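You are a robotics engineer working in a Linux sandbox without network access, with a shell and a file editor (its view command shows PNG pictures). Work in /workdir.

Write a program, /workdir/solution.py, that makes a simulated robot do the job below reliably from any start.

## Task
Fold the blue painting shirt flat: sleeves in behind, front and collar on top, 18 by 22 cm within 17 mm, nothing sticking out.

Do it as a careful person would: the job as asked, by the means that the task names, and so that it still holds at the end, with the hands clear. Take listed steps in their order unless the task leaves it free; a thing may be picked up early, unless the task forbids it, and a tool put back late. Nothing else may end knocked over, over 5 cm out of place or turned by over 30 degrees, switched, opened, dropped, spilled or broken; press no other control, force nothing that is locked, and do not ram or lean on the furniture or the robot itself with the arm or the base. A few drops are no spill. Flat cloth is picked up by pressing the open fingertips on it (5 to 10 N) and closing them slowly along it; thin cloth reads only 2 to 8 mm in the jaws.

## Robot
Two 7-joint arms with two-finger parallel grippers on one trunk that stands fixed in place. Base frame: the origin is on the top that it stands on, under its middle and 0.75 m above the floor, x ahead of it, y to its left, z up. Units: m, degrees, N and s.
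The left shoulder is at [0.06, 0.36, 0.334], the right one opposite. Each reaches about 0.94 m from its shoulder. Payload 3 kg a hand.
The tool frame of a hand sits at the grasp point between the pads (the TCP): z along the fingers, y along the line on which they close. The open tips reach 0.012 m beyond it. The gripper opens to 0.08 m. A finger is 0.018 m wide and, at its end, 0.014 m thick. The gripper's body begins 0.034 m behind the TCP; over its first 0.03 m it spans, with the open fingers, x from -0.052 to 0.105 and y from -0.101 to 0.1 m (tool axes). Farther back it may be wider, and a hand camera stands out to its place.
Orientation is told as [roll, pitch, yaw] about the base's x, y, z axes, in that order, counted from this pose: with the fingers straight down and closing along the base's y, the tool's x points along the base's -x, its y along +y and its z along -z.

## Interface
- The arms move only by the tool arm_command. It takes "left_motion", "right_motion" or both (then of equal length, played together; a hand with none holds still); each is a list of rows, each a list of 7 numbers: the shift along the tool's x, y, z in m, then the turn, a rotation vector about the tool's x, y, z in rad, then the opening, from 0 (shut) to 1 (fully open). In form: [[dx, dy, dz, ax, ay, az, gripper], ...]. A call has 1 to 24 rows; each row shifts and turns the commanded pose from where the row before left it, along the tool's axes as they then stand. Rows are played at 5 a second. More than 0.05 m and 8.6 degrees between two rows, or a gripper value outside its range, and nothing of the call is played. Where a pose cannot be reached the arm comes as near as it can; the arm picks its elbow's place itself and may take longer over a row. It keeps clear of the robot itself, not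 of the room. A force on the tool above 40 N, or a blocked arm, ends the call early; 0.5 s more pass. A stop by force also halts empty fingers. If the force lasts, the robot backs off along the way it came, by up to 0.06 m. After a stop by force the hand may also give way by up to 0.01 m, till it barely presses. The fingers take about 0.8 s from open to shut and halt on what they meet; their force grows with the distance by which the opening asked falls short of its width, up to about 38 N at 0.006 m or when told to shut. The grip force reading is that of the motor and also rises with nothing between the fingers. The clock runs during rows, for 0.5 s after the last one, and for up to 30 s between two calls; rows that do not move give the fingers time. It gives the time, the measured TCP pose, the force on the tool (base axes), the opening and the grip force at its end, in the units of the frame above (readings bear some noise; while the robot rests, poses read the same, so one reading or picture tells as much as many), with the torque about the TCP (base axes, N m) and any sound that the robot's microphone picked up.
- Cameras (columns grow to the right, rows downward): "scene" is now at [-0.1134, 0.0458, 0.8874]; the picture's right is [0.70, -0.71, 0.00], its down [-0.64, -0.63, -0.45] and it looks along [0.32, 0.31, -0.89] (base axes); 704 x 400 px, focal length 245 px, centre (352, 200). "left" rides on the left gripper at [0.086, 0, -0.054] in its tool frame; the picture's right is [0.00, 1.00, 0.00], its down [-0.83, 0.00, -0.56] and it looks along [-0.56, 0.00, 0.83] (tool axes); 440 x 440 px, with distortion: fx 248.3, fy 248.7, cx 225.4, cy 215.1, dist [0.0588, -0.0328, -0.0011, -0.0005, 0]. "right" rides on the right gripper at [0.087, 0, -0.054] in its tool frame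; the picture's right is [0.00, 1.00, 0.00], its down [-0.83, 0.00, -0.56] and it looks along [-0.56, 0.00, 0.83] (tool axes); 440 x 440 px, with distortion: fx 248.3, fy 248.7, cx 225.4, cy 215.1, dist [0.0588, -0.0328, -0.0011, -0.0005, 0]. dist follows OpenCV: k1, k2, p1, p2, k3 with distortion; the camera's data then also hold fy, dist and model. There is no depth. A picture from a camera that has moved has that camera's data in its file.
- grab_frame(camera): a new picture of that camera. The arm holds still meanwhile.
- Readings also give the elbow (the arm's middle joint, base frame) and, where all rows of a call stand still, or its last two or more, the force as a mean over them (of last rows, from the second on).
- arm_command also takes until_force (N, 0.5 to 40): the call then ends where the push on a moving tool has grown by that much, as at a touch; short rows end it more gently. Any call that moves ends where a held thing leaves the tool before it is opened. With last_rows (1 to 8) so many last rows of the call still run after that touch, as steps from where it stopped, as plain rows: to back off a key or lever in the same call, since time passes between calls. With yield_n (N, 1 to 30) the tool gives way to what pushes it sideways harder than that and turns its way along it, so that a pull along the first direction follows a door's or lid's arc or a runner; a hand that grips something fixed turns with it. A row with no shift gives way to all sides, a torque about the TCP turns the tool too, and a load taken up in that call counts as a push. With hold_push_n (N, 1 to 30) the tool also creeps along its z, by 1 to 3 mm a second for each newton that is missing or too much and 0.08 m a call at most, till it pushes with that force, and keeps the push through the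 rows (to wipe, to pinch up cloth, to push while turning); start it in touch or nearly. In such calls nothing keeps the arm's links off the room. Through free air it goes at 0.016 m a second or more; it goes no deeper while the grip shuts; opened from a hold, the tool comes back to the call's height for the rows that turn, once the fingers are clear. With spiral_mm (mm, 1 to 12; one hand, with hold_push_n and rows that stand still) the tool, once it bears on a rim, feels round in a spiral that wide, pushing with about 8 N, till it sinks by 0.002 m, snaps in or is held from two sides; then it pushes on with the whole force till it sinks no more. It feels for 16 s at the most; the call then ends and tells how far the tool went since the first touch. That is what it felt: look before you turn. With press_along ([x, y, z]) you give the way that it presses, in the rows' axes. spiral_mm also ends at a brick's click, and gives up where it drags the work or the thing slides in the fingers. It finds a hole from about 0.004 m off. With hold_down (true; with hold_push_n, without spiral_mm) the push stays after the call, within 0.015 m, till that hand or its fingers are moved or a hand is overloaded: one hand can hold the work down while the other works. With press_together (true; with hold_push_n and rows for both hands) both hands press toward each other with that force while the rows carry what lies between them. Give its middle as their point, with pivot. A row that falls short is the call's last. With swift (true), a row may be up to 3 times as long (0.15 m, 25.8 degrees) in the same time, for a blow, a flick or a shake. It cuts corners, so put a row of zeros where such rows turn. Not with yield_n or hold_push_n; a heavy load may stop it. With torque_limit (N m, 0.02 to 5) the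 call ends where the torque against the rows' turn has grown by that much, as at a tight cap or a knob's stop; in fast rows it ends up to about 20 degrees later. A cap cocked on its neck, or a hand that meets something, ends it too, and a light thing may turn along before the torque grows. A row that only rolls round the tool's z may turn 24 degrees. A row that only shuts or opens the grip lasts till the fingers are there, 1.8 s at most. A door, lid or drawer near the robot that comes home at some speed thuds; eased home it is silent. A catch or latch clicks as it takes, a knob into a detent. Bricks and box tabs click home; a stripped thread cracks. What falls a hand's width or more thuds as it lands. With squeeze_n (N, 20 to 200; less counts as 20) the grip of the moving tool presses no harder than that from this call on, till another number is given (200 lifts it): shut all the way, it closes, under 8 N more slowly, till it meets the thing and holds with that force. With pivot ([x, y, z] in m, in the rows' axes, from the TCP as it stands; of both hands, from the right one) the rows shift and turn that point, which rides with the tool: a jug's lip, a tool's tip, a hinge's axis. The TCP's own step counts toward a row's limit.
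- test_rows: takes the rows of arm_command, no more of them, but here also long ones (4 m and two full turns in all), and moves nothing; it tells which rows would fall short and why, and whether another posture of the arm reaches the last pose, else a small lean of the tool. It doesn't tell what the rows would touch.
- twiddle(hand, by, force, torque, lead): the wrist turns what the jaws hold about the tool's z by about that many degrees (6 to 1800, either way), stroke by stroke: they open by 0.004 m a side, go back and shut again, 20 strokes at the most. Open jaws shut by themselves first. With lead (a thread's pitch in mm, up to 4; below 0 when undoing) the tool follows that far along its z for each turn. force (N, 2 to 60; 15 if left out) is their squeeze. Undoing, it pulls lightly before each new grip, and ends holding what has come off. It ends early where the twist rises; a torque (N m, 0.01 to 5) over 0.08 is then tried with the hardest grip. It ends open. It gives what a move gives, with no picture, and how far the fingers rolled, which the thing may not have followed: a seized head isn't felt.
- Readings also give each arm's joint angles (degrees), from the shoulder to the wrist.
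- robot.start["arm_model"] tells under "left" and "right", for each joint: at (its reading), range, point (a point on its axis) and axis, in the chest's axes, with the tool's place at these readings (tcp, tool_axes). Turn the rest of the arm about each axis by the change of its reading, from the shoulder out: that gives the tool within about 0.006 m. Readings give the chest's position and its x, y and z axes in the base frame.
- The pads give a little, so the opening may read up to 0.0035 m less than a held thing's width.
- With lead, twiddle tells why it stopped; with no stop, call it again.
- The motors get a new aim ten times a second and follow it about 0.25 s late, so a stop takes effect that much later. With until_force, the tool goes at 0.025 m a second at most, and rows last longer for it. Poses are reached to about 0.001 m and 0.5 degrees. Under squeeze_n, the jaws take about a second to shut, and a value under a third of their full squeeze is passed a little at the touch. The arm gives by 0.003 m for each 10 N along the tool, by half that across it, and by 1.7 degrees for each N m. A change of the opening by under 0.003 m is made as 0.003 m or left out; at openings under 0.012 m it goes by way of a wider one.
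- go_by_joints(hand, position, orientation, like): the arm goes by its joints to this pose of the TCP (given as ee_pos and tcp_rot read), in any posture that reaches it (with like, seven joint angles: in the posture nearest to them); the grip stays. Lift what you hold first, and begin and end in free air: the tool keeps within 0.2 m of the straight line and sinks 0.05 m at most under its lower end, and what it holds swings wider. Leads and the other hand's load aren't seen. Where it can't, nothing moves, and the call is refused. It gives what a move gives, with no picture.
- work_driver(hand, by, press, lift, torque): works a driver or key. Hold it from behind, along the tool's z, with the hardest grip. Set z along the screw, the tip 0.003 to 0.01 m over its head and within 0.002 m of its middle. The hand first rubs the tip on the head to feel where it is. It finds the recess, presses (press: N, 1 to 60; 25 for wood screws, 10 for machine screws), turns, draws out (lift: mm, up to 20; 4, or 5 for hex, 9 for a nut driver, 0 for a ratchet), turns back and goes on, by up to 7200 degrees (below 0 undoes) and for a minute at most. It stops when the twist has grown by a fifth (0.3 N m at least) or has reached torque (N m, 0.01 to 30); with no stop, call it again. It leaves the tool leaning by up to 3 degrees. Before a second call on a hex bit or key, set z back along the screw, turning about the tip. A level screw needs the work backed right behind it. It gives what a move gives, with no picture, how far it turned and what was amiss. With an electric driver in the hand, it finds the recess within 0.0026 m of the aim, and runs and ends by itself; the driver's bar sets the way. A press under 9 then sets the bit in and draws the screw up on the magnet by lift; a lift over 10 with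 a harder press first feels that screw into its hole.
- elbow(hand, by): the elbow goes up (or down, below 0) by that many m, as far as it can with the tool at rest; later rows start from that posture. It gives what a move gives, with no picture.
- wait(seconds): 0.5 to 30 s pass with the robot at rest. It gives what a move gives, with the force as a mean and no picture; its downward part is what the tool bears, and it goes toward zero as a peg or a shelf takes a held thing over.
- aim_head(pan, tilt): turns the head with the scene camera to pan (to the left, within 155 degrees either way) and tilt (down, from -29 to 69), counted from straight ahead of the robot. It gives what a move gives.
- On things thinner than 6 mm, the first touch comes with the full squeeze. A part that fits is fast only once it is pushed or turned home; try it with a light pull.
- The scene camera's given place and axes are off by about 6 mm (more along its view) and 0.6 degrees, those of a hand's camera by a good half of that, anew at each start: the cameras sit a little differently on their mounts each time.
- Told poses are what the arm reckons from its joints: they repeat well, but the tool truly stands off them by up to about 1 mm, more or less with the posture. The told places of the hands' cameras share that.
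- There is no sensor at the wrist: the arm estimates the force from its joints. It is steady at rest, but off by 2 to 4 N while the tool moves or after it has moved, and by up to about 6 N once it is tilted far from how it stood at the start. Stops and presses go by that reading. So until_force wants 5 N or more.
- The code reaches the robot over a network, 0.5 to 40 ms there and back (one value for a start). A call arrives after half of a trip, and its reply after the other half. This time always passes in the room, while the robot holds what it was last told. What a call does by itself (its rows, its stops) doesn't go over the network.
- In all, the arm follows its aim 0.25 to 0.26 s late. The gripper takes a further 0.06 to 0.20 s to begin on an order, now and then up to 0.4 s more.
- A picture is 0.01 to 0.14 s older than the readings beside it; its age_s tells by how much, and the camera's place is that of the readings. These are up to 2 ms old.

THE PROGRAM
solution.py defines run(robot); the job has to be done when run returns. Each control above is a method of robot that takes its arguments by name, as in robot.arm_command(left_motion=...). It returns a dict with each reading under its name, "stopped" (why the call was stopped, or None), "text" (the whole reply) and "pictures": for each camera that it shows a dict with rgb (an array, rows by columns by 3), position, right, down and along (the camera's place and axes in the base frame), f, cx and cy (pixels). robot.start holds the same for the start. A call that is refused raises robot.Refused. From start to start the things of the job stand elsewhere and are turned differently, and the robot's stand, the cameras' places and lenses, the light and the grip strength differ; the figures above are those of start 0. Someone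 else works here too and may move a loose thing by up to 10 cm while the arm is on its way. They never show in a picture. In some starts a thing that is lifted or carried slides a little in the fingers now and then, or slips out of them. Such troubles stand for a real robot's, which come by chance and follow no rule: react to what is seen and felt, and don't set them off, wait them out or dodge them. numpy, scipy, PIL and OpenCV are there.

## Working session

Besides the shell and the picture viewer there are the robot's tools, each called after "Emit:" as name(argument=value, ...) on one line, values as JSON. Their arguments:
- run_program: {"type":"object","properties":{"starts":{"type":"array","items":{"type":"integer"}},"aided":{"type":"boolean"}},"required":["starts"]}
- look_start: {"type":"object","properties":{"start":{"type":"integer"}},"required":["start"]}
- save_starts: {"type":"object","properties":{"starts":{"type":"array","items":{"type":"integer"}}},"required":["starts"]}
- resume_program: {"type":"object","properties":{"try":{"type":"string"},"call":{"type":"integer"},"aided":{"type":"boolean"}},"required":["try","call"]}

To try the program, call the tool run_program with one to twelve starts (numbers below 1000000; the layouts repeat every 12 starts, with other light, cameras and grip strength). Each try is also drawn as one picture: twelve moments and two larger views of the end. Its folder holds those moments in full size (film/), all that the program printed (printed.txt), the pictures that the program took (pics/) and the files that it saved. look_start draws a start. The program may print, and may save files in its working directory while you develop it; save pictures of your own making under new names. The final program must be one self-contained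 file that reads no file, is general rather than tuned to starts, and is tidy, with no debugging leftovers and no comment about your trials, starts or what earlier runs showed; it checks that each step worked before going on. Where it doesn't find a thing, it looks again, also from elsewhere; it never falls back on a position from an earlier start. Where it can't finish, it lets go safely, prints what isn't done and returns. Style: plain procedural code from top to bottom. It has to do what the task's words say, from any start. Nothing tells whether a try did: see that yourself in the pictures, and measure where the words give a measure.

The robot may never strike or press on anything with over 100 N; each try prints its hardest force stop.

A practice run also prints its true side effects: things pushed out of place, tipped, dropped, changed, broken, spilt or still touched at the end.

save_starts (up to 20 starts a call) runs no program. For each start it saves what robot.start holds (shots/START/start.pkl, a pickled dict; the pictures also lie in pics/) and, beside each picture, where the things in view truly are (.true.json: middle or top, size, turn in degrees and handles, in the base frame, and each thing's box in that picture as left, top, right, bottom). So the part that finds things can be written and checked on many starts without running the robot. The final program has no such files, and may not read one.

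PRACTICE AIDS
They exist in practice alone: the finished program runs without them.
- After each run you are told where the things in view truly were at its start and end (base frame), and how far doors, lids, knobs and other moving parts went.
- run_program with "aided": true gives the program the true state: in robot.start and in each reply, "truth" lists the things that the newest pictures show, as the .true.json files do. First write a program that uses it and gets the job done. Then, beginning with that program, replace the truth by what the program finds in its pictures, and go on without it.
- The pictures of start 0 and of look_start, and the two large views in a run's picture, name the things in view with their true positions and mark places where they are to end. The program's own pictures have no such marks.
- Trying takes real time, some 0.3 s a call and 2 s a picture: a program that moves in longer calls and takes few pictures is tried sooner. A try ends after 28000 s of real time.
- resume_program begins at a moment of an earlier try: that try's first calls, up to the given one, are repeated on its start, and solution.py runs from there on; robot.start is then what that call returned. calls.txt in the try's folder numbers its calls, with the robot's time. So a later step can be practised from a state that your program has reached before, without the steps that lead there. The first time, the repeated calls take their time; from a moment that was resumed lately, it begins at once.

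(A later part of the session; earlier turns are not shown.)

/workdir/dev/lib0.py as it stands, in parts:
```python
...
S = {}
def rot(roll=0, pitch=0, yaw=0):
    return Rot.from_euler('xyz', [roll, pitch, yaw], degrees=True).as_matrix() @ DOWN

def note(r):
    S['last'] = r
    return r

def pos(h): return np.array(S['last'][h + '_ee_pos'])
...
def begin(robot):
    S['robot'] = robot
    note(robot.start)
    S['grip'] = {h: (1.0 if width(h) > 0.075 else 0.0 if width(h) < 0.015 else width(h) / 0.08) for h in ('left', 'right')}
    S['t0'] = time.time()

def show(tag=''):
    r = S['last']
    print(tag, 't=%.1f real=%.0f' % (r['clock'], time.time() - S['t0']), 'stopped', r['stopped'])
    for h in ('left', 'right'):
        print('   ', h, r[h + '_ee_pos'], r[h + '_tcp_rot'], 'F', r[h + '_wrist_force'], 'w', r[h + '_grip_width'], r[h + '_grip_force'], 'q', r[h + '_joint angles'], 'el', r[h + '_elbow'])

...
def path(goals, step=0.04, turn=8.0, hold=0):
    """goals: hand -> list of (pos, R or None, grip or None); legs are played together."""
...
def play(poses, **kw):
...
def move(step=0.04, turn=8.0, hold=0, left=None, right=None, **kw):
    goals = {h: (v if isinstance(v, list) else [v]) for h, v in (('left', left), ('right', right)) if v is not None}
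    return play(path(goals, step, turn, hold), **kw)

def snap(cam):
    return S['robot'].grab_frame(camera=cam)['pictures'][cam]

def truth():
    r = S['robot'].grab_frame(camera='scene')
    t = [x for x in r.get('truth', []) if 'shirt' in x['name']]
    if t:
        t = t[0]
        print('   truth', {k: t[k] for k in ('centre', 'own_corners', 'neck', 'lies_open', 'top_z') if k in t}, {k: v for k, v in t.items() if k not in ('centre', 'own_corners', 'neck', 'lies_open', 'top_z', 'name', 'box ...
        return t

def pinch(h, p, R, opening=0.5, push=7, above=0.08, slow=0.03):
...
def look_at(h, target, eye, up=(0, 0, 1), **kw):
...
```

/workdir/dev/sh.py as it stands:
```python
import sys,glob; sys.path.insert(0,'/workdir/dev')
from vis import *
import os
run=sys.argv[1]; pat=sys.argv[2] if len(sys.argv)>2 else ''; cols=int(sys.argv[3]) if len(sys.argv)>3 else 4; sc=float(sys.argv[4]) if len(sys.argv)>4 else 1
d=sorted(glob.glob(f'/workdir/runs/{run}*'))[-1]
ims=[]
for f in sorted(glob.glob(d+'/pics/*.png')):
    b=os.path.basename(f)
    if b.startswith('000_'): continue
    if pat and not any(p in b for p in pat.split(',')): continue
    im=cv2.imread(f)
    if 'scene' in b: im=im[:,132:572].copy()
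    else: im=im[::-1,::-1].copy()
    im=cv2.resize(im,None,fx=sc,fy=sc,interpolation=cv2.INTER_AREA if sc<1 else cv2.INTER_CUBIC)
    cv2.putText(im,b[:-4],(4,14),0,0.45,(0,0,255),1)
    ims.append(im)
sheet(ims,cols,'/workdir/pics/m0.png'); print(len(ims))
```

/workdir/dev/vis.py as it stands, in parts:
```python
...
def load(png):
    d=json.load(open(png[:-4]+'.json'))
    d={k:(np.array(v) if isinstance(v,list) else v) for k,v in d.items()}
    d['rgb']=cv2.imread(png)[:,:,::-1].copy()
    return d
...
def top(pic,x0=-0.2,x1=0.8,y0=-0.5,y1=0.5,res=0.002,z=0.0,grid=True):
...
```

View /workdir/pics/m0.png

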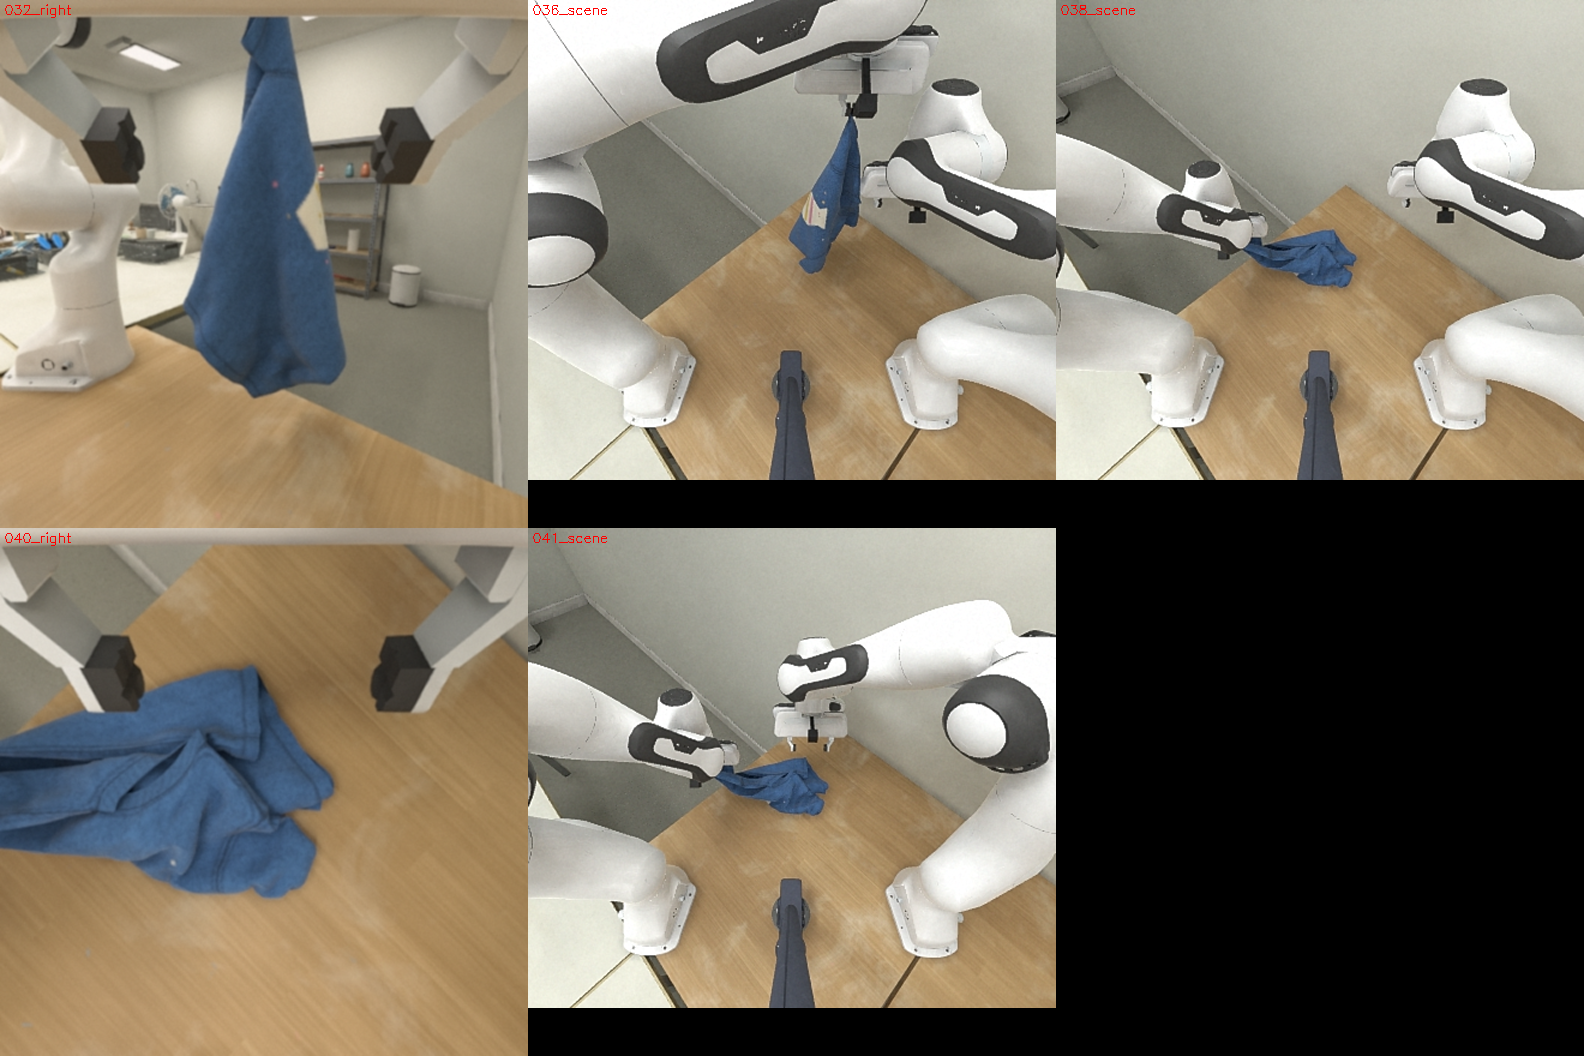

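```bash
cd /workdir; cat > dev/e1.py <<'EOF'
def run(robot):
    begin(robot)
    t = truth()
    c = np.array(t['own_corners'][2])
    move(right=([0.35, -0.12, 0.2], rot(0, 0, 0)))
    pinch('right', c + [0, 0.008, 0], rot(0, 0, 90), 0.5, slow=0.035)
    snap('right')
    move(right=([0.32, -0.1, 0.15],), step=0.03)
    truth(); snap('right')
    move(right=([0.36, -0.2, 0.45], rot(0, 0, 0)), left=([0.36, 0.22, 0.45], rot(0, 0, 0)), step=0.03, hold=4)
    truth(); show()
    for d in (0.02, 0.04, 0.05):
        move(left=([0.36, 0.22 + d, 0.45], rot(0, 0, 0)), step=0.01, hold=2)
        truth(); show()
    snap('left'); snap('right')
    move(right=([0.50, -0.15, 0.42],), left=([0.50, 0.32, 0.42],), step=0.03, hold=4)
    truth()
EOF
cat dev/lib0.py dev/e1.py > solution.py; tail -3 runs/006*/calls.txt
```

```text
33 48.5 s arm_command
34 48.5 s grab_frame
35 48.6 s grab_frame
```

Emit:
resume_program(try="006_start0", call=35, aided=true)

```text
start 0: the program ran to its end; ended at 77 s after 21 calls; force stops 0; side effects: smock is still touched; picture: runs/007_start0/film.png
truly, at the start (base frame, m): blue painting shirt middle [0.295, 0.14, 0.022], its own corners (two of the hem, then the upper outer ends) [[0.301, 0.196, 0.003], [0.298, 0.134, 0.002], [0.225, 0.143, 0.001], [0.416, 0.12, 0.002]], the middle of its top edge [0.302, 0.083, 0.002], 22% lying open
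truly, at the end (base frame, m): blue painting shirt middle [0.506, 0.053, 0.326], its own corners (two of the hem, then the upper outer ends) [[0.515, 0.192, 0.118], [0.493, -0.101, 0.137], [0.49, -0.15, 0.406], [0.511, 0.317, 0.407]], the middle of its top edge [0.546, 0.05, 0.372], 17% lying open
centre': [0.371, -0.023, 0.338], 'own_corners': [[0.381, 0.113, 0.123], [0.369, -0.186, 0.154], [0.351, -0.199, 0.436], [0.37, 0.218, 0.437]], 'neck': [0.421, -0.028, 0.383], 'lies_open': 0.18, 'top_z': 0.459} {}
 t=70.0 real=95 stopped None
    left [0.3597, 0.2193, 0.4503] [0.2, 0.2, 0.3] F [-1.0, -0.3, -1.7] w 0.0034 9.0 q [18.1, -41.7, 5.1, 138.9, 3.3, 83.0, 21.8] el [-0.0838, 0.399, 0.6251]
    right [0.3604, -0.1992, 0.4492] [-0.3, 0.0, 0.0] F [-0.7, -0.4, 0.3] w 0.0061 12.5 q [5.3, -42.0, 16.8, 137.7, 10.9, 83.2, 16.6] el [-0.0941, -0.3499, 0.6221]
   truth {'centre': [0.369, -0.012, 0.347], 'own_corners': [[0.38, 0.126, 0.134], [0.368, -0.172, 0.158], [0.351, -0.199, 0.437], [0.37, 0.238, 0.437]], 'neck': [0.416, -0.017, 0.399], 'lies_open': 0.17, 'top_z': 0.459} {}
 t=71.5 real=101 stopped None
    left [0.3594, 0.2398, 0.4504] [0.0, -0.1, -0.1] F [-0.5, -1.8, 0.9] w 0.0036 9.5 q [17.4, -43.4, 3.2, 140.1, 2.2, 83.2, 19.4] el [-0.0911, 0.403, 0.62]
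    right [0.3603, -0.1989, 0.4501] [-0.3, 0.0, 0.1] F [-1.2, 0.1, -1.4] w 0.0063 13.1 q [5.4, -42.0, 16.8, 137.6, 10.9, 83.3, 16.6] el [-0.094, -0.3511, 0.622]
   truth {'centre': [0.368, -0.001, 0.354], 'own_corners': [[0.381, 0.138, 0.144], [0.362, -0.158, 0.165], [0.351, -0.198, 0.437], [0.371, 0.258, 0.437]], 'neck': [0.411, -0.004, 0.404], 'lies_open': 0.17, 'top_z': 0.459} {}
 t=73.1 real=111 stopped None
    left [0.3604, 0.2598, 0.4505] [-0.1, -0.1, -0.2] F [0.0, -6.1, 1.5] w 0.0037 10.8 q [16.5, -44.5, 1.3, 140.8, 1.0, 83.6, 17.2] el [-0.0971, 0.4047, 0.6169]
    right [0.3603, -0.1984, 0.4503] [-0.2, -0.1, 0.2] F [-1.3, 2.1, -1.5] w 0.0065 15.0 q [5.4, -41.9, 16.8, 137.6, 11.0, 83.3, 16.6] el [-0.094, -0.3511, 0.622]
   truth {'centre': [0.367, 0.004, 0.356], 'own_corners': [[0.38, 0.143, 0.148], [0.358, -0.151, 0.168], [0.351, -0.198, 0.437], [0.371, 0.268, 0.437]], 'neck': [0.407, 0.002, 0.403], 'lies_open': 0.17, 'top_z': 0.459} {}
 t=74.4 real=116 stopped None
    left [0.3602, 0.2699, 0.4496] [-0.2, -0.1, -0.1] F [0.2, -3.8, -1.4] w 0.0041 11.5 q [16.1, -45.2, 0.4, 141.3, 0.4, 83.7, 16.2] el [-0.1, 0.405, 0.6149]
    right [0.3602, -0.1979, 0.4503] [-0.2, -0.1, 0.2] F [-1.3, 3.3, -1.4] w 0.0065 14.8 q [5.4, -41.9, 16.8, 137.6, 11.0, 83.2, 16.6] el [-0.094, -0.3511, 0.622]
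   truth {'centre': [0.506, 0.053, 0.326], 'own_corners': [[0.515, 0.192, 0.118], [0.492, -0.101, 0.137], [0.49, -0.15, 0.406], [0.511, 0.317, 0.407]], 'neck': [0.546, 0.05, 0.372], 'lies_open': 0.17, 'top_z': 0.428} {}
```

```bash
cd /workdir; python3 dev/sh.py 007 '' 4 1
```

```text
12
```

View /workdir/pics/m0.png

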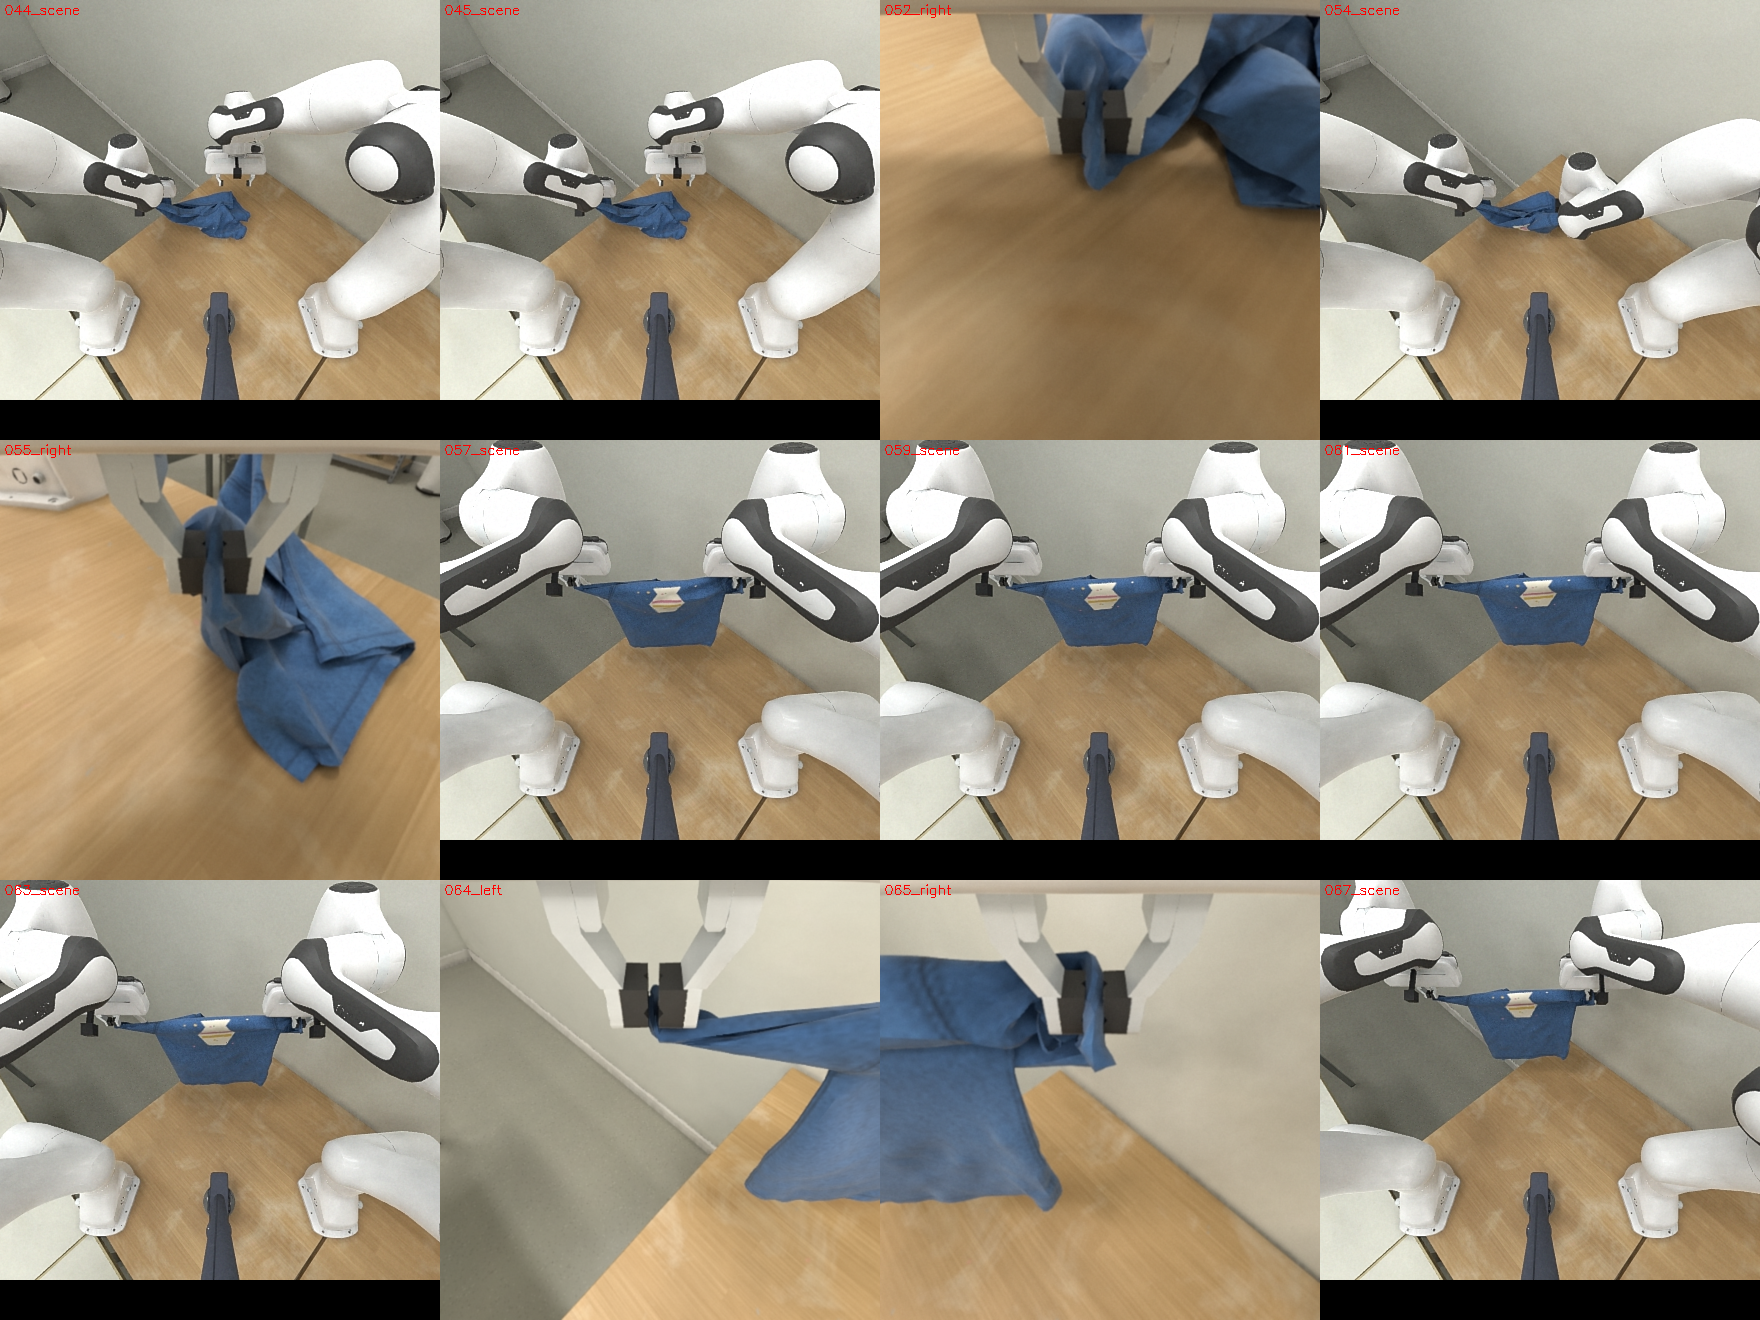

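```bash
cd /workdir; cat > dev/e1.py <<'EOF'
def run(robot):
    begin(robot)
    def both(x, y, z, th, d=0.23):
        lat = np.array([-np.sin(np.radians(th)), np.cos(np.radians(th)), 0])
        c = np.array([x, y, z])
        return (c + d * lat, rot(0, 0, th)), (c - d * lat, rot(0, 0, th))
    W = [both(0.50, 0.0, 0.36, 15), both(0.51, 0.0, 0.30, 15), both(0.43, 0.0, 0.18, 10), both(0.33, 0.0, 0.08, 5), both(0.26, 0.0, 0.035, 0)]
    move(left=[w[0] for w in W[:2]], right=[w[1] for w in W[:2]], step=0.03)
    truth(); show()
    move(left=[w[0] for w in W[2:]], right=[w[1] for w in W[2:]], step=0.03)
    truth(); show()
    move(left=(None, None, 0.6), right=(None, None, 0.6), hold=3)
    move(left=([0.30, 0.25, 0.15],), right=([0.30, -0.22, 0.15],))
    move(left=([0.42, 0.35, 0.35], None, 1), right=([0.36, -0.28, 0.35], None, 1))
    truth()
    look_at('left', [0.36, 0.0, 0.0], [0.35, 0.0, 0.45], up=(1, 0, 0))
    show(); snap('left')
EOF
cat dev/lib0.py dev/e1.py > solution.py; tail -1 runs/007*/calls.txt
```

```text
56 77.0 s grab_frame
```

Emit:
resume_program(try="007_start0", call=56, aided=true)

```text
start 0: the program ran to its end; ended at 94 s after 10 calls; force stops 1, the hardest at 40 N; side effects: none; picture: runs/008_start0/film.png
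truly, at the start (base frame, m): blue painting shirt middle [0.295, 0.14, 0.022], its own corners (two of the hem, then the upper outer ends) [[0.301, 0.196, 0.003], [0.298, 0.134, 0.002], [0.225, 0.143, 0.001], [0.416, 0.12, 0.002]], the middle of its top edge [0.302, 0.083, 0.002], 22% lying open
truly, at the end (base frame, m): blue painting shirt middle [0.326, -0.031, 0.009], its own corners (two of the hem, then the upper outer ends) [[0.479, 0.125, 0.002], [0.489, -0.156, 0.006], [0.272, -0.23, 0.008], [0.276, 0.2, 0.01]], the middle of its top edge [0.337, -0.032, 0.006], 61% lying open
   truth {'centre': [0.511, 0.01, 0.292], 'own_corners': [[0.495, 0.152, 0.083], [0.532, -0.142, 0.102], [0.522, -0.189, 0.374], [0.479, 0.266, 0.375]], 'neck': [0.552, 0.013, 0.337], 'lies_open': 0.17, 'top_z': 0.396} {}
 t=78.4 real=7 stopped stopped in row 5 (right hand): the force on the tool passed its limit at 40 N (the readings are from after the stop); the commanded pose is now the measured one
    left [0.468, 0.2668, 0.3883] [-0.1, -0.2, 8.5] F [-1.0, -3.8, -0.8] w 0.0037 10.7 q [13.7, -24.9, -0.8, 135.9, -0.3, 68.8, 21.6] el [0.004, 0.3749, 0.655]
    right [0.5312, -0.1882, 0.3869] [0.1, 0.0, 8.4] F [-0.1, 2.9, -0.9] w 0.0063 14.1 q [0.1, -10.6, 18.7, 121.7, 3.7, 68.4, 8.8] el [0.0788, -0.334, 0.6589]
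   truth {'centre': [0.329, -0.029, 0.013], 'own_corners': [[0.479, 0.125, 0.002], [0.489, -0.156, 0.006], [0.25, -0.228, 0.023], [0.27, 0.227, 0.021]], 'neck': [0.323, -0.033, 0.024], 'lies_open': 0.58, 'top_z': 0.048} {}
 t=84.8 real=40 stopped None
    left [0.2597, 0.2294, 0.0344] [-0.3, 0.1, 0.3] F [1.1, -4.0, 1.1] w 0.0037 11.2 q [-78.5, -16.6, 136.6, 168.8, 96.3, 11.7, -36.8] el [0.086, 0.2041, 0.6201]
    right [0.2596, -0.2285, 0.0358] [0.3, 0.0, 0.1] F [1.2, 3.0, -0.1] w 0.0063 13.4 q [-64.9, -20.8, 125.1, 169.4, 96.4, 17.1, -34.7] el [0.0551, -0.19, 0.6131]
   truth {'centre': [0.326, -0.031, 0.009], 'own_corners': [[0.479, 0.125, 0.002], [0.489, -0.156, 0.006], [0.272, -0.23, 0.008], [0.276, 0.2, 0.01]], 'neck': [0.337, -0.032, 0.006], 'lies_open': 0.61, 'top_z': 0.038} {}
 t=94.1 real=61 stopped None
    left [0.3928, -0.0009, 0.3576] [0.8, 33.0, 0.2] F [-0.8, 0.4, 0.3] w 0.0796 0.0 q [-69.3, -48.1, 83.9, 102.9, 51.5, 118.7, 7.8] el [0.056, 0.1169, 0.5519]
    right [0.3595, -0.2807, 0.3507] [0.1, 0.0, 0.0] F [-0.5, -1.6, -0.3] w 0.0801 0.1 q [-41.2, -65.1, 43.6, 152.7, 38.9, 85.9, -22.7] el [-0.0991, -0.1448, 0.5211]
```

```bash
cd /workdir; python3 dev/sh.py 008 '' 3 1.2
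```

```text
5
```

View /workdir/pics/m0.png

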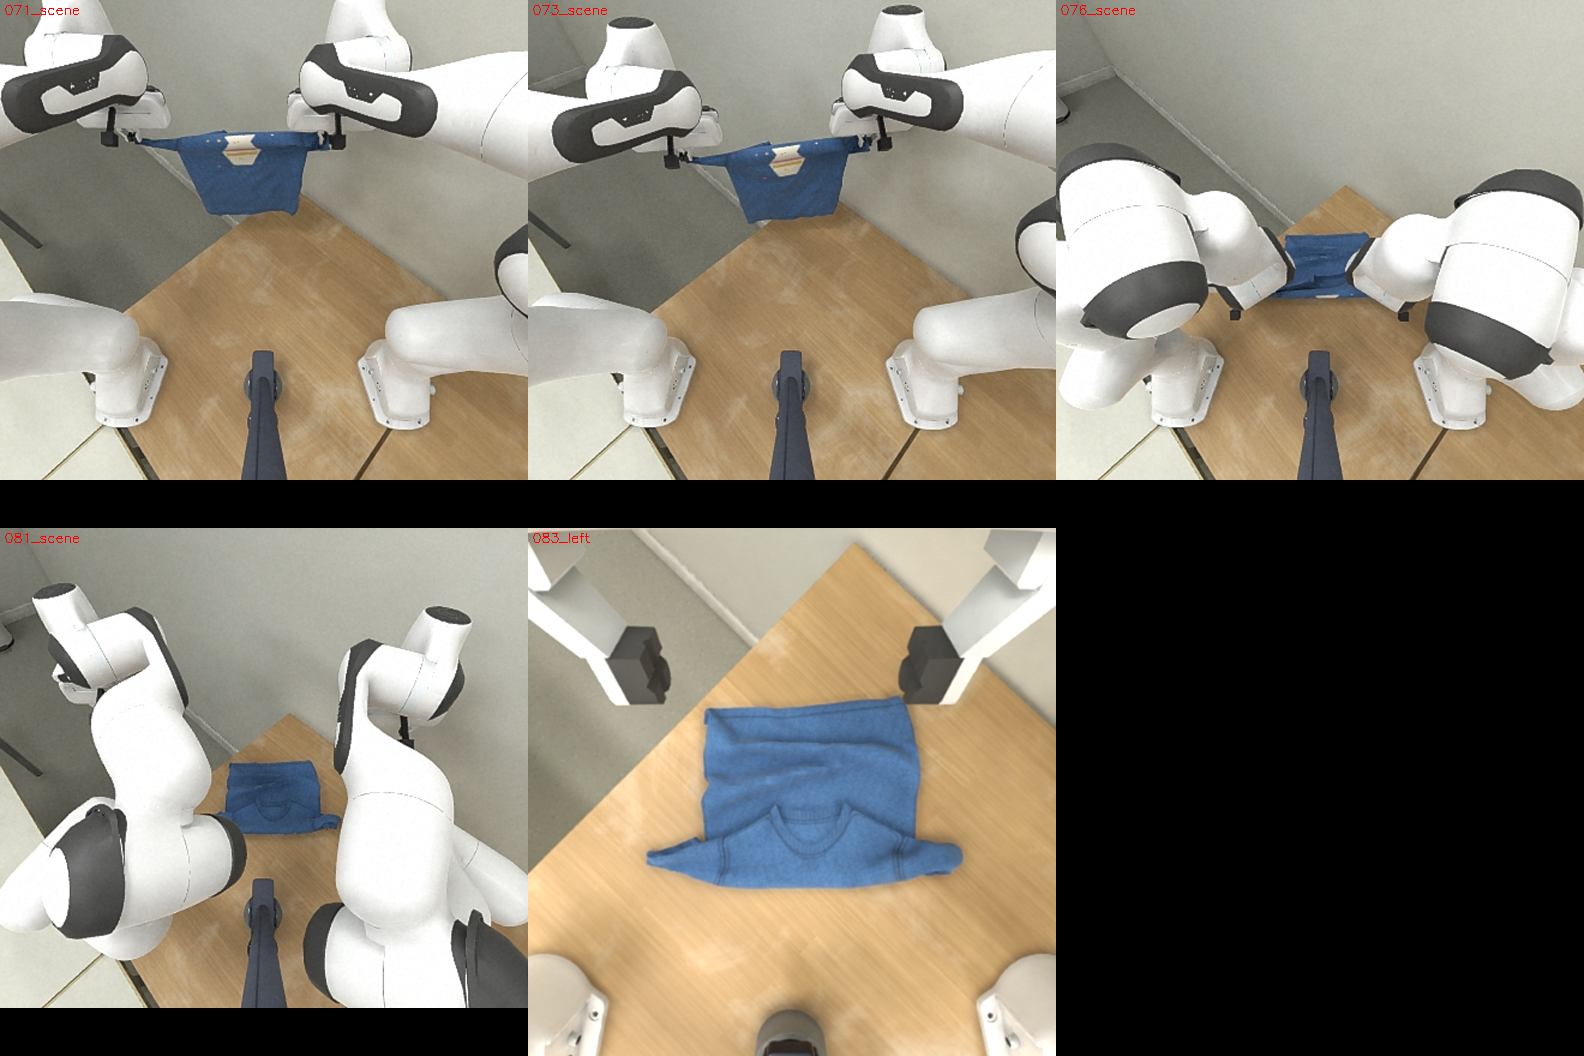

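```bash
cd /workdir; python3 -c "
import sys,glob; sys.path.insert(0,'dev')
from vis import *
p=load('runs/008_start0/pics/083_left.png')
cv2.imwrite('pics/m0.png',top(p,0.15,0.6,-0.3,0.3,0.0005,z=0.005))"
```

```text
(no output)
```

View /workdir/pics/m0.png

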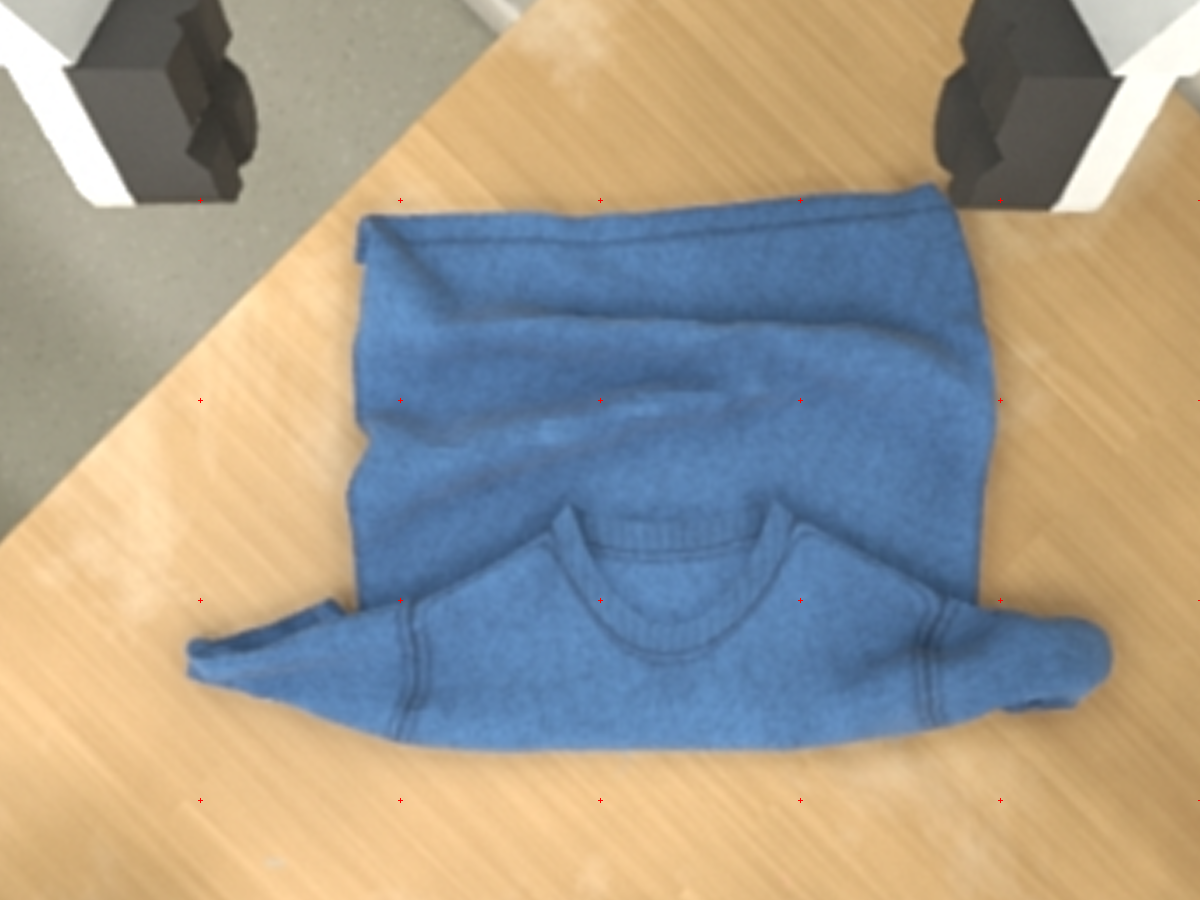

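```bash
cd /workdir; cat >> dev/lib0.py <<'EOF'
HOME = {'left': ([0.40, 0.33, 0.33], [8, -28, 0, 148, 0, 60, 8]), 'right': ([0.38, -0.27, 0.33], [14, -32, 0, 150, 0, 62, 14])}
def home(h):
    note(S['robot'].go_by_joints(hand=h, position=HOME[h][0], orientation=[0, 0, 0], like=HOME[h][1]))

def pinch2(spots, opening=0.4, press=0.0025, above=0.06, n=6):
    """spots: hand -> (xy, R)"""
    move(**{h: [(np.r_[p[:2], above], R, opening), (np.r_[p[:2], 0.022], R, opening)] for h, (p, R) in spots.items()})
    move(**{h: (np.r_[p[:2], 0.014 - press], R, opening) for h, (p, R) in spots.items()}, step=0.004, hold=1)
    show('pressed')
    play({h: [(np.r_[p[:2], 0.014 - press + 0.0002 * (i % 2)], R, max(0, opening * (1 - (i + 1) / n))) for i in range(n + 2)] for h, (p, R) in spots.items()})
    show('pinched')

EOF
cat > dev/e1.py <<'EOF'
def run(robot):
    begin(robot)
    home('right'); home('left'); show('home')
    pinch2({'left': (np.array([0.47, 0.105]), rot(0, 0, -90)), 'right': (np.array([0.482, -0.155]), rot(0, 0, 90))})
    snap('left'); snap('right')
    move(left=([0.46, 0.105, 0.08],), right=([0.47, -0.155, 0.08],), step=0.03)
    show(); snap('left'); snap('right')
    move(left=([0.38, 0.115, 0.48],), right=([0.38, -0.155, 0.48],), step=0.04, hold=5)
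    truth(); show(); snap('left'); snap('right')
    move(left=([0.50, 0.215, 0.46],), right=([0.50, -0.055, 0.46],), step=0.03, hold=3)
    truth()
    move(left=([0.22, 0.125, 0.46],), right=([0.22, -0.145, 0.46],), step=0.03, hold=3)
    truth(); show()
EOF
cat dev/lib0.py dev/e1.py > solution.py; tail -1 runs/008*/calls.txt
```

```text
66 94.2 s grab_frame
```

Emit:
resume_program(try="008_start0", call=66, aided=true)

```text
start 0: the program ran to its end; ended at 122 s after 18 calls; force stops 1, the hardest at 40 N; side effects: smock is still touched; picture: runs/009_start0/film.png
truly, at the start (base frame, m): blue painting shirt middle [0.295, 0.14, 0.022], its own corners (two of the hem, then the upper outer ends) [[0.301, 0.196, 0.003], [0.298, 0.134, 0.002], [0.225, 0.143, 0.001], [0.416, 0.12, 0.002]], the middle of its top edge [0.302, 0.083, 0.002], 22% lying open
truly, at the end (base frame, m): blue painting shirt middle [0.226, -0.008, 0.249], its own corners (two of the hem, then the upper outer ends) [[0.218, 0.15, 0.451], [0.22, -0.147, 0.447], [0.257, -0.175, 0.127], [0.261, 0.15, 0.14]], the middle of its top edge [0.244, -0.006, 0.059], 15% lying open
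, 1.4, 155.2, 1.2, 64.2, 14.8] el [-0.072, -0.391, 0.6312]
pressed t=104.3 real=10 stopped None
    left [0.4713, 0.1048, 0.0151] [-0.4, 0.2, -89.8] F [0.8, 1.9, 8.0] w 0.0316 0.3 q [24.1, 28.4, 5.9, 137.2, -10.6, 15.2, -50.2] el [0.2593, 0.261, 0.5732]
    right [0.4826, -0.1547, 0.0146] [0.3, 0.1, 90.2] F [-1.4, -1.7, 9.4] w 0.0321 0.2 q [24.3, 27.1, 1.2, 140.1, -2.3, 13.2, -62.6] el [0.2571, -0.2689, 0.5779]
pinched t=111.4 real=32 stopped None
    left [0.4703, 0.1037, 0.0151] [0.3, -0.5, -90.4] F [-1.7, -1.0, 15.9] w 0.0061 9.2 q [24.0, 28.3, 6.0, 137.8, -10.9, 13.8, -50.6] el [0.26, 0.262, 0.5729]
    right [0.4827, -0.1534, 0.0142] [-0.3, -0.5, 89.9] F [-1.6, -0.1, 14.1] w 0.0049 9.1 q [23.9, 27.1, 1.7, 140.5, -2.0, 12.0, -62.6] el [0.258, -0.2701, 0.5781]
 t=112.6 real=38 stopped None
    left [0.4588, 0.1067, 0.0734] [0.4, 0.0, -90.3] F [-0.5, 1.1, -1.0] w 0.0031 38.6 q [22.1, 17.5, 9.1, 142.3, -8.5, 20.2, -51.6] el [0.215, 0.2829, 0.6111]
    right [0.4681, -0.156, 0.074] [-0.3, -0.4, 89.8] F [-0.1, -0.2, -0.9] w 0.0046 7.7 q [23.2, 15.5, 2.9, 145.6, -1.6, 18.6, -62.2] el [0.209, -0.292, 0.617]
   truth {'centre': [0.376, -0.019, 0.268], 'own_corners': [[0.379, 0.138, 0.471], [0.382, -0.156, 0.466], [0.394, -0.196, 0.145], [0.404, 0.139, 0.158]], 'neck': [0.381, -0.016, 0.077], 'lies_open': 0.16, 'top_z': 0.482} {}
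 t=116.3 real=54 stopped None
    left [0.3805, 0.1137, 0.4796] [0.4, -0.2, -90.4] F [-1.3, -0.1, -1.5] w 0.0031 37.8 q [23.0, -28.9, 11.4, 125.2, 5.4, 82.8, -58.1] el [-0.0223, 0.3769, 0.6501]
    right [0.3813, -0.1536, 0.4799] [-0.2, -0.5, 89.8] F [-0.6, -0.5, -1.4] w 0.0046 7.7 q [28.1, -32.2, 3.4, 128.3, 2.1, 83.4, -59.1] el [-0.0289, -0.4018, 0.645]
   truth {'centre': [0.49, 0.081, 0.249], 'own_corners': [[0.498, 0.24, 0.452], [0.501, -0.057, 0.446], [0.51, -0.097, 0.124], [0.513, 0.234, 0.138]], 'neck': [0.489, 0.087, 0.058], 'lies_open': 0.17, 'top_z': 0.463} {}
   truth {'centre': [0.226, -0.008, 0.249], 'own_corners': [[0.218, 0.15, 0.451], [0.22, -0.147, 0.447], [0.257, -0.175, 0.127], [0.261, 0.15, 0.14]], 'neck': [0.244, -0.006, 0.059], 'lies_open': 0.15, 'top_z': 0.461} {}
 t=121.9 real=74 stopped None
    left [0.22, 0.1252, 0.4596] [0.2, -0.2, -90.2] F [1.2, -0.3, -1.6] w 0.0031 37.8 q [29.5, -53.6, 16.7, 142.3, 13.4, 89.8, -50.6] el [-0.1319, 0.4421, 0.585]
    right [0.2197, -0.1456, 0.46] [-0.2, -0.2, 89.8] F [0.6, -0.6, -2.6] w 0.0046 7.8 q [35.8, -55.1, 10.9, 144.0, 8.9, 90.3, -47.6] el [-0.1219, -0.4721, 0.5806]
```

```bash
cd /workdir; head -12 runs/009*/printed.txt | cut -c1-200; python3 dev/sh.py 009 '' 4 1
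```

```text
home t=99.7 real=2 stopped None
    left [0.3996, 0.3297, 0.3296] [0.0, 0.0, -0.1] F [-0.3, -0.1, 1.3] w 0.0796 0.0 q [3.4, -37.6, 1.6, 154.2, 1.1, 63.4, 4.0] el [-0.0671, 0.365, 0.6351]
    right [0.3806, -0.27, 0.3298] [0.1, 0.2, -0.2] F [1.5, -1.2, -0.8] w 0.0801 0.1 q [14.1, -39.2, 1.4, 155.2, 1.2, 64.2, 14.8] el [-0.072, -0.391, 0.6312]
pressed t=104.3 real=10 stopped None
    left [0.4713, 0.1048, 0.0151] [-0.4, 0.2, -89.8] F [0.8, 1.9, 8.0] w 0.0316 0.3 q [24.1, 28.4, 5.9, 137.2, -10.6, 15.2, -50.2] el [0.2593, 0.261, 0.5732]
    right [0.4826, -0.1547, 0.0146] [0.3, 0.1, 90.2] F [-1.4, -1.7, 9.4] w 0.0321 0.2 q [24.3, 27.1, 1.2, 140.1, -2.3, 13.2, -62.6] el [0.2571, -0.2689, 0.5779]
pinched t=111.4 real=32 stopped None
    left [0.4703, 0.1037, 0.0151] [0.3, -0.5, -90.4] F [-1.7, -1.0, 15.9] w 0.0061 9.2 q [24.0, 28.3, 6.0, 137.8, -10.9, 13.8, -50.6] el [0.26, 0.262, 0.5729]
    right [0.4827, -0.1534, 0.0142] [-0.3, -0.5, 89.9] F [-1.6, -0.1, 14.1] w 0.0049 9.1 q [23.9, 27.1, 1.7, 140.5, -2.0, 12.0, -62.6] el [0.258, -0.2701, 0.5781]
 t=112.6 real=38 stopped None
    left [0.4588, 0.1067, 0.0734] [0.4, 0.0, -90.3] F [-0.5, 1.1, -1.0] w 0.0031 38.6 q [22.1, 17.5, 9.1, 142.3, -8.5, 20.2, -51.6] el [0.215, 0.2829, 0.6111]
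    right [0.4681, -0.156, 0.074] [-0.3, -0.4, 89.8] F [-0.1, -0.2, -0.9] w 0.0046 7.7 q [23.2, 15.5, 2.9, 145.6, -1.6, 18.6, -62.2] el [0.209, -0.292, 0.617]
10
```

View /workdir/pics/m0.png

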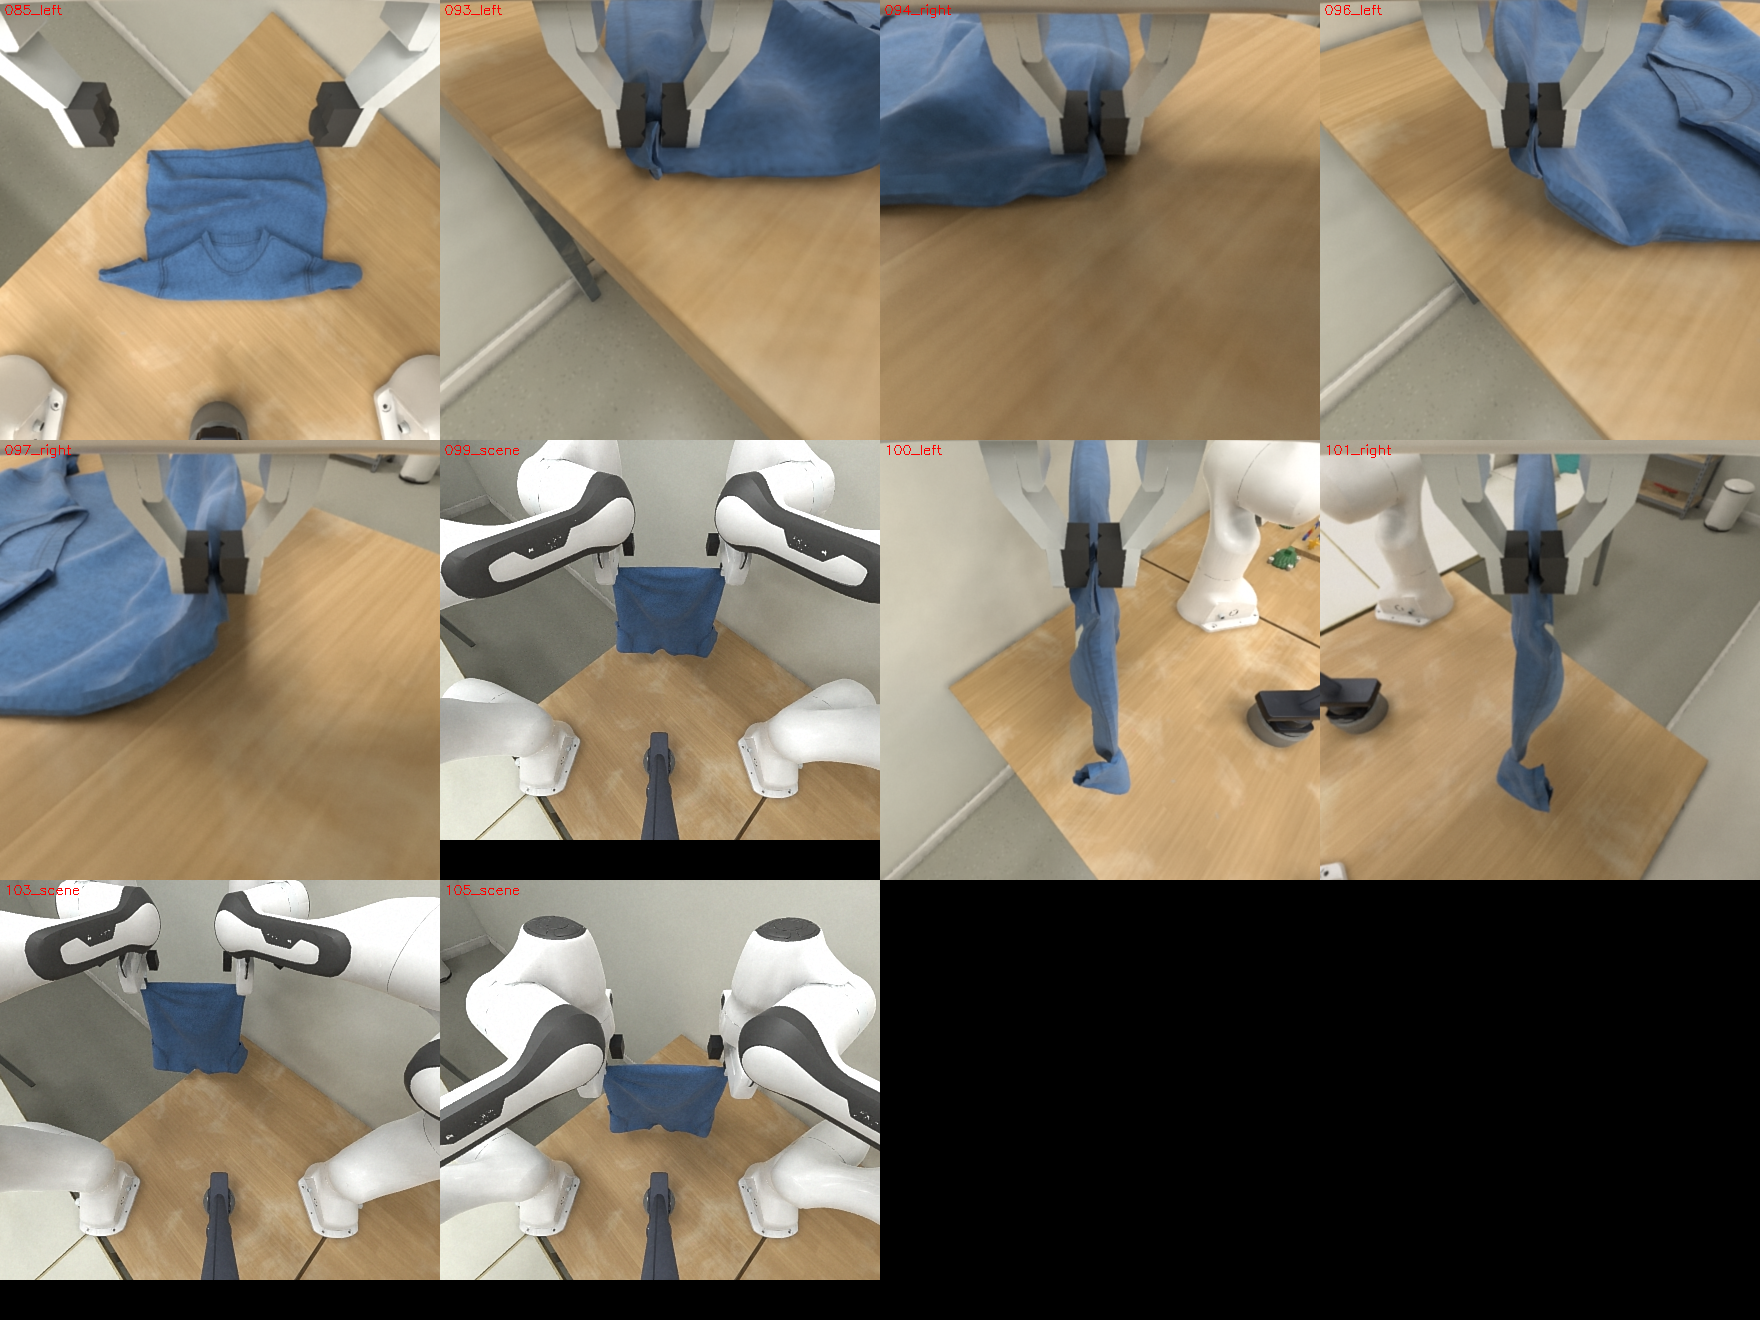

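```bash
cd /workdir; cat > dev/e1.py <<'EOF'
def run(robot):
    begin(robot)
    def both(x, y, z, th, d=0.135):
        lat = np.array([-np.sin(np.radians(th)), np.cos(np.radians(th)), 0])
        c = np.array([x, y, z])
        return (c + d * lat, rot(0, 0, th - 90)), (c - d * lat, rot(0, 0, th + 90))
    W = [both(0.15, -0.03, 0.45, 0), both(0.15, -0.03, 0.40, 0), both(0.23, -0.03, 0.32, 0)]
    move(left=[w[0] for w in W], right=[w[1] for w in W], step=0.03)
    truth(); show(); snap('left')
    W = [both(0.47, -0.03, 0.08, 0), both(0.51, -0.03, 0.025, 0)]
    move(left=[w[0] for w in W], right=[w[1] for w in W], step=0.03)
    truth(); show()
    move(left=(None, None, 0.45), right=(None, None, 0.45), hold=2)
    show('open')
    move(left=(pos('left') + [0, 0, 0.1],), right=(pos('right') + [0, 0, 0.1],))
    move(left=([0.42, 0.35, 0.35], rot(), 1), right=([0.36, -0.28, 0.35], rot(), 1))
    truth()
    look_at('left', [0.38, -0.03, 0.0], [0.37, -0.03, 0.45], up=(1, 0, 0))
    show(); snap('left')
EOF
cat dev/lib0.py dev/e1.py > solution.py; tail -1 runs/009*/calls.txt
```

```text
84 121.9 s grab_frame
```

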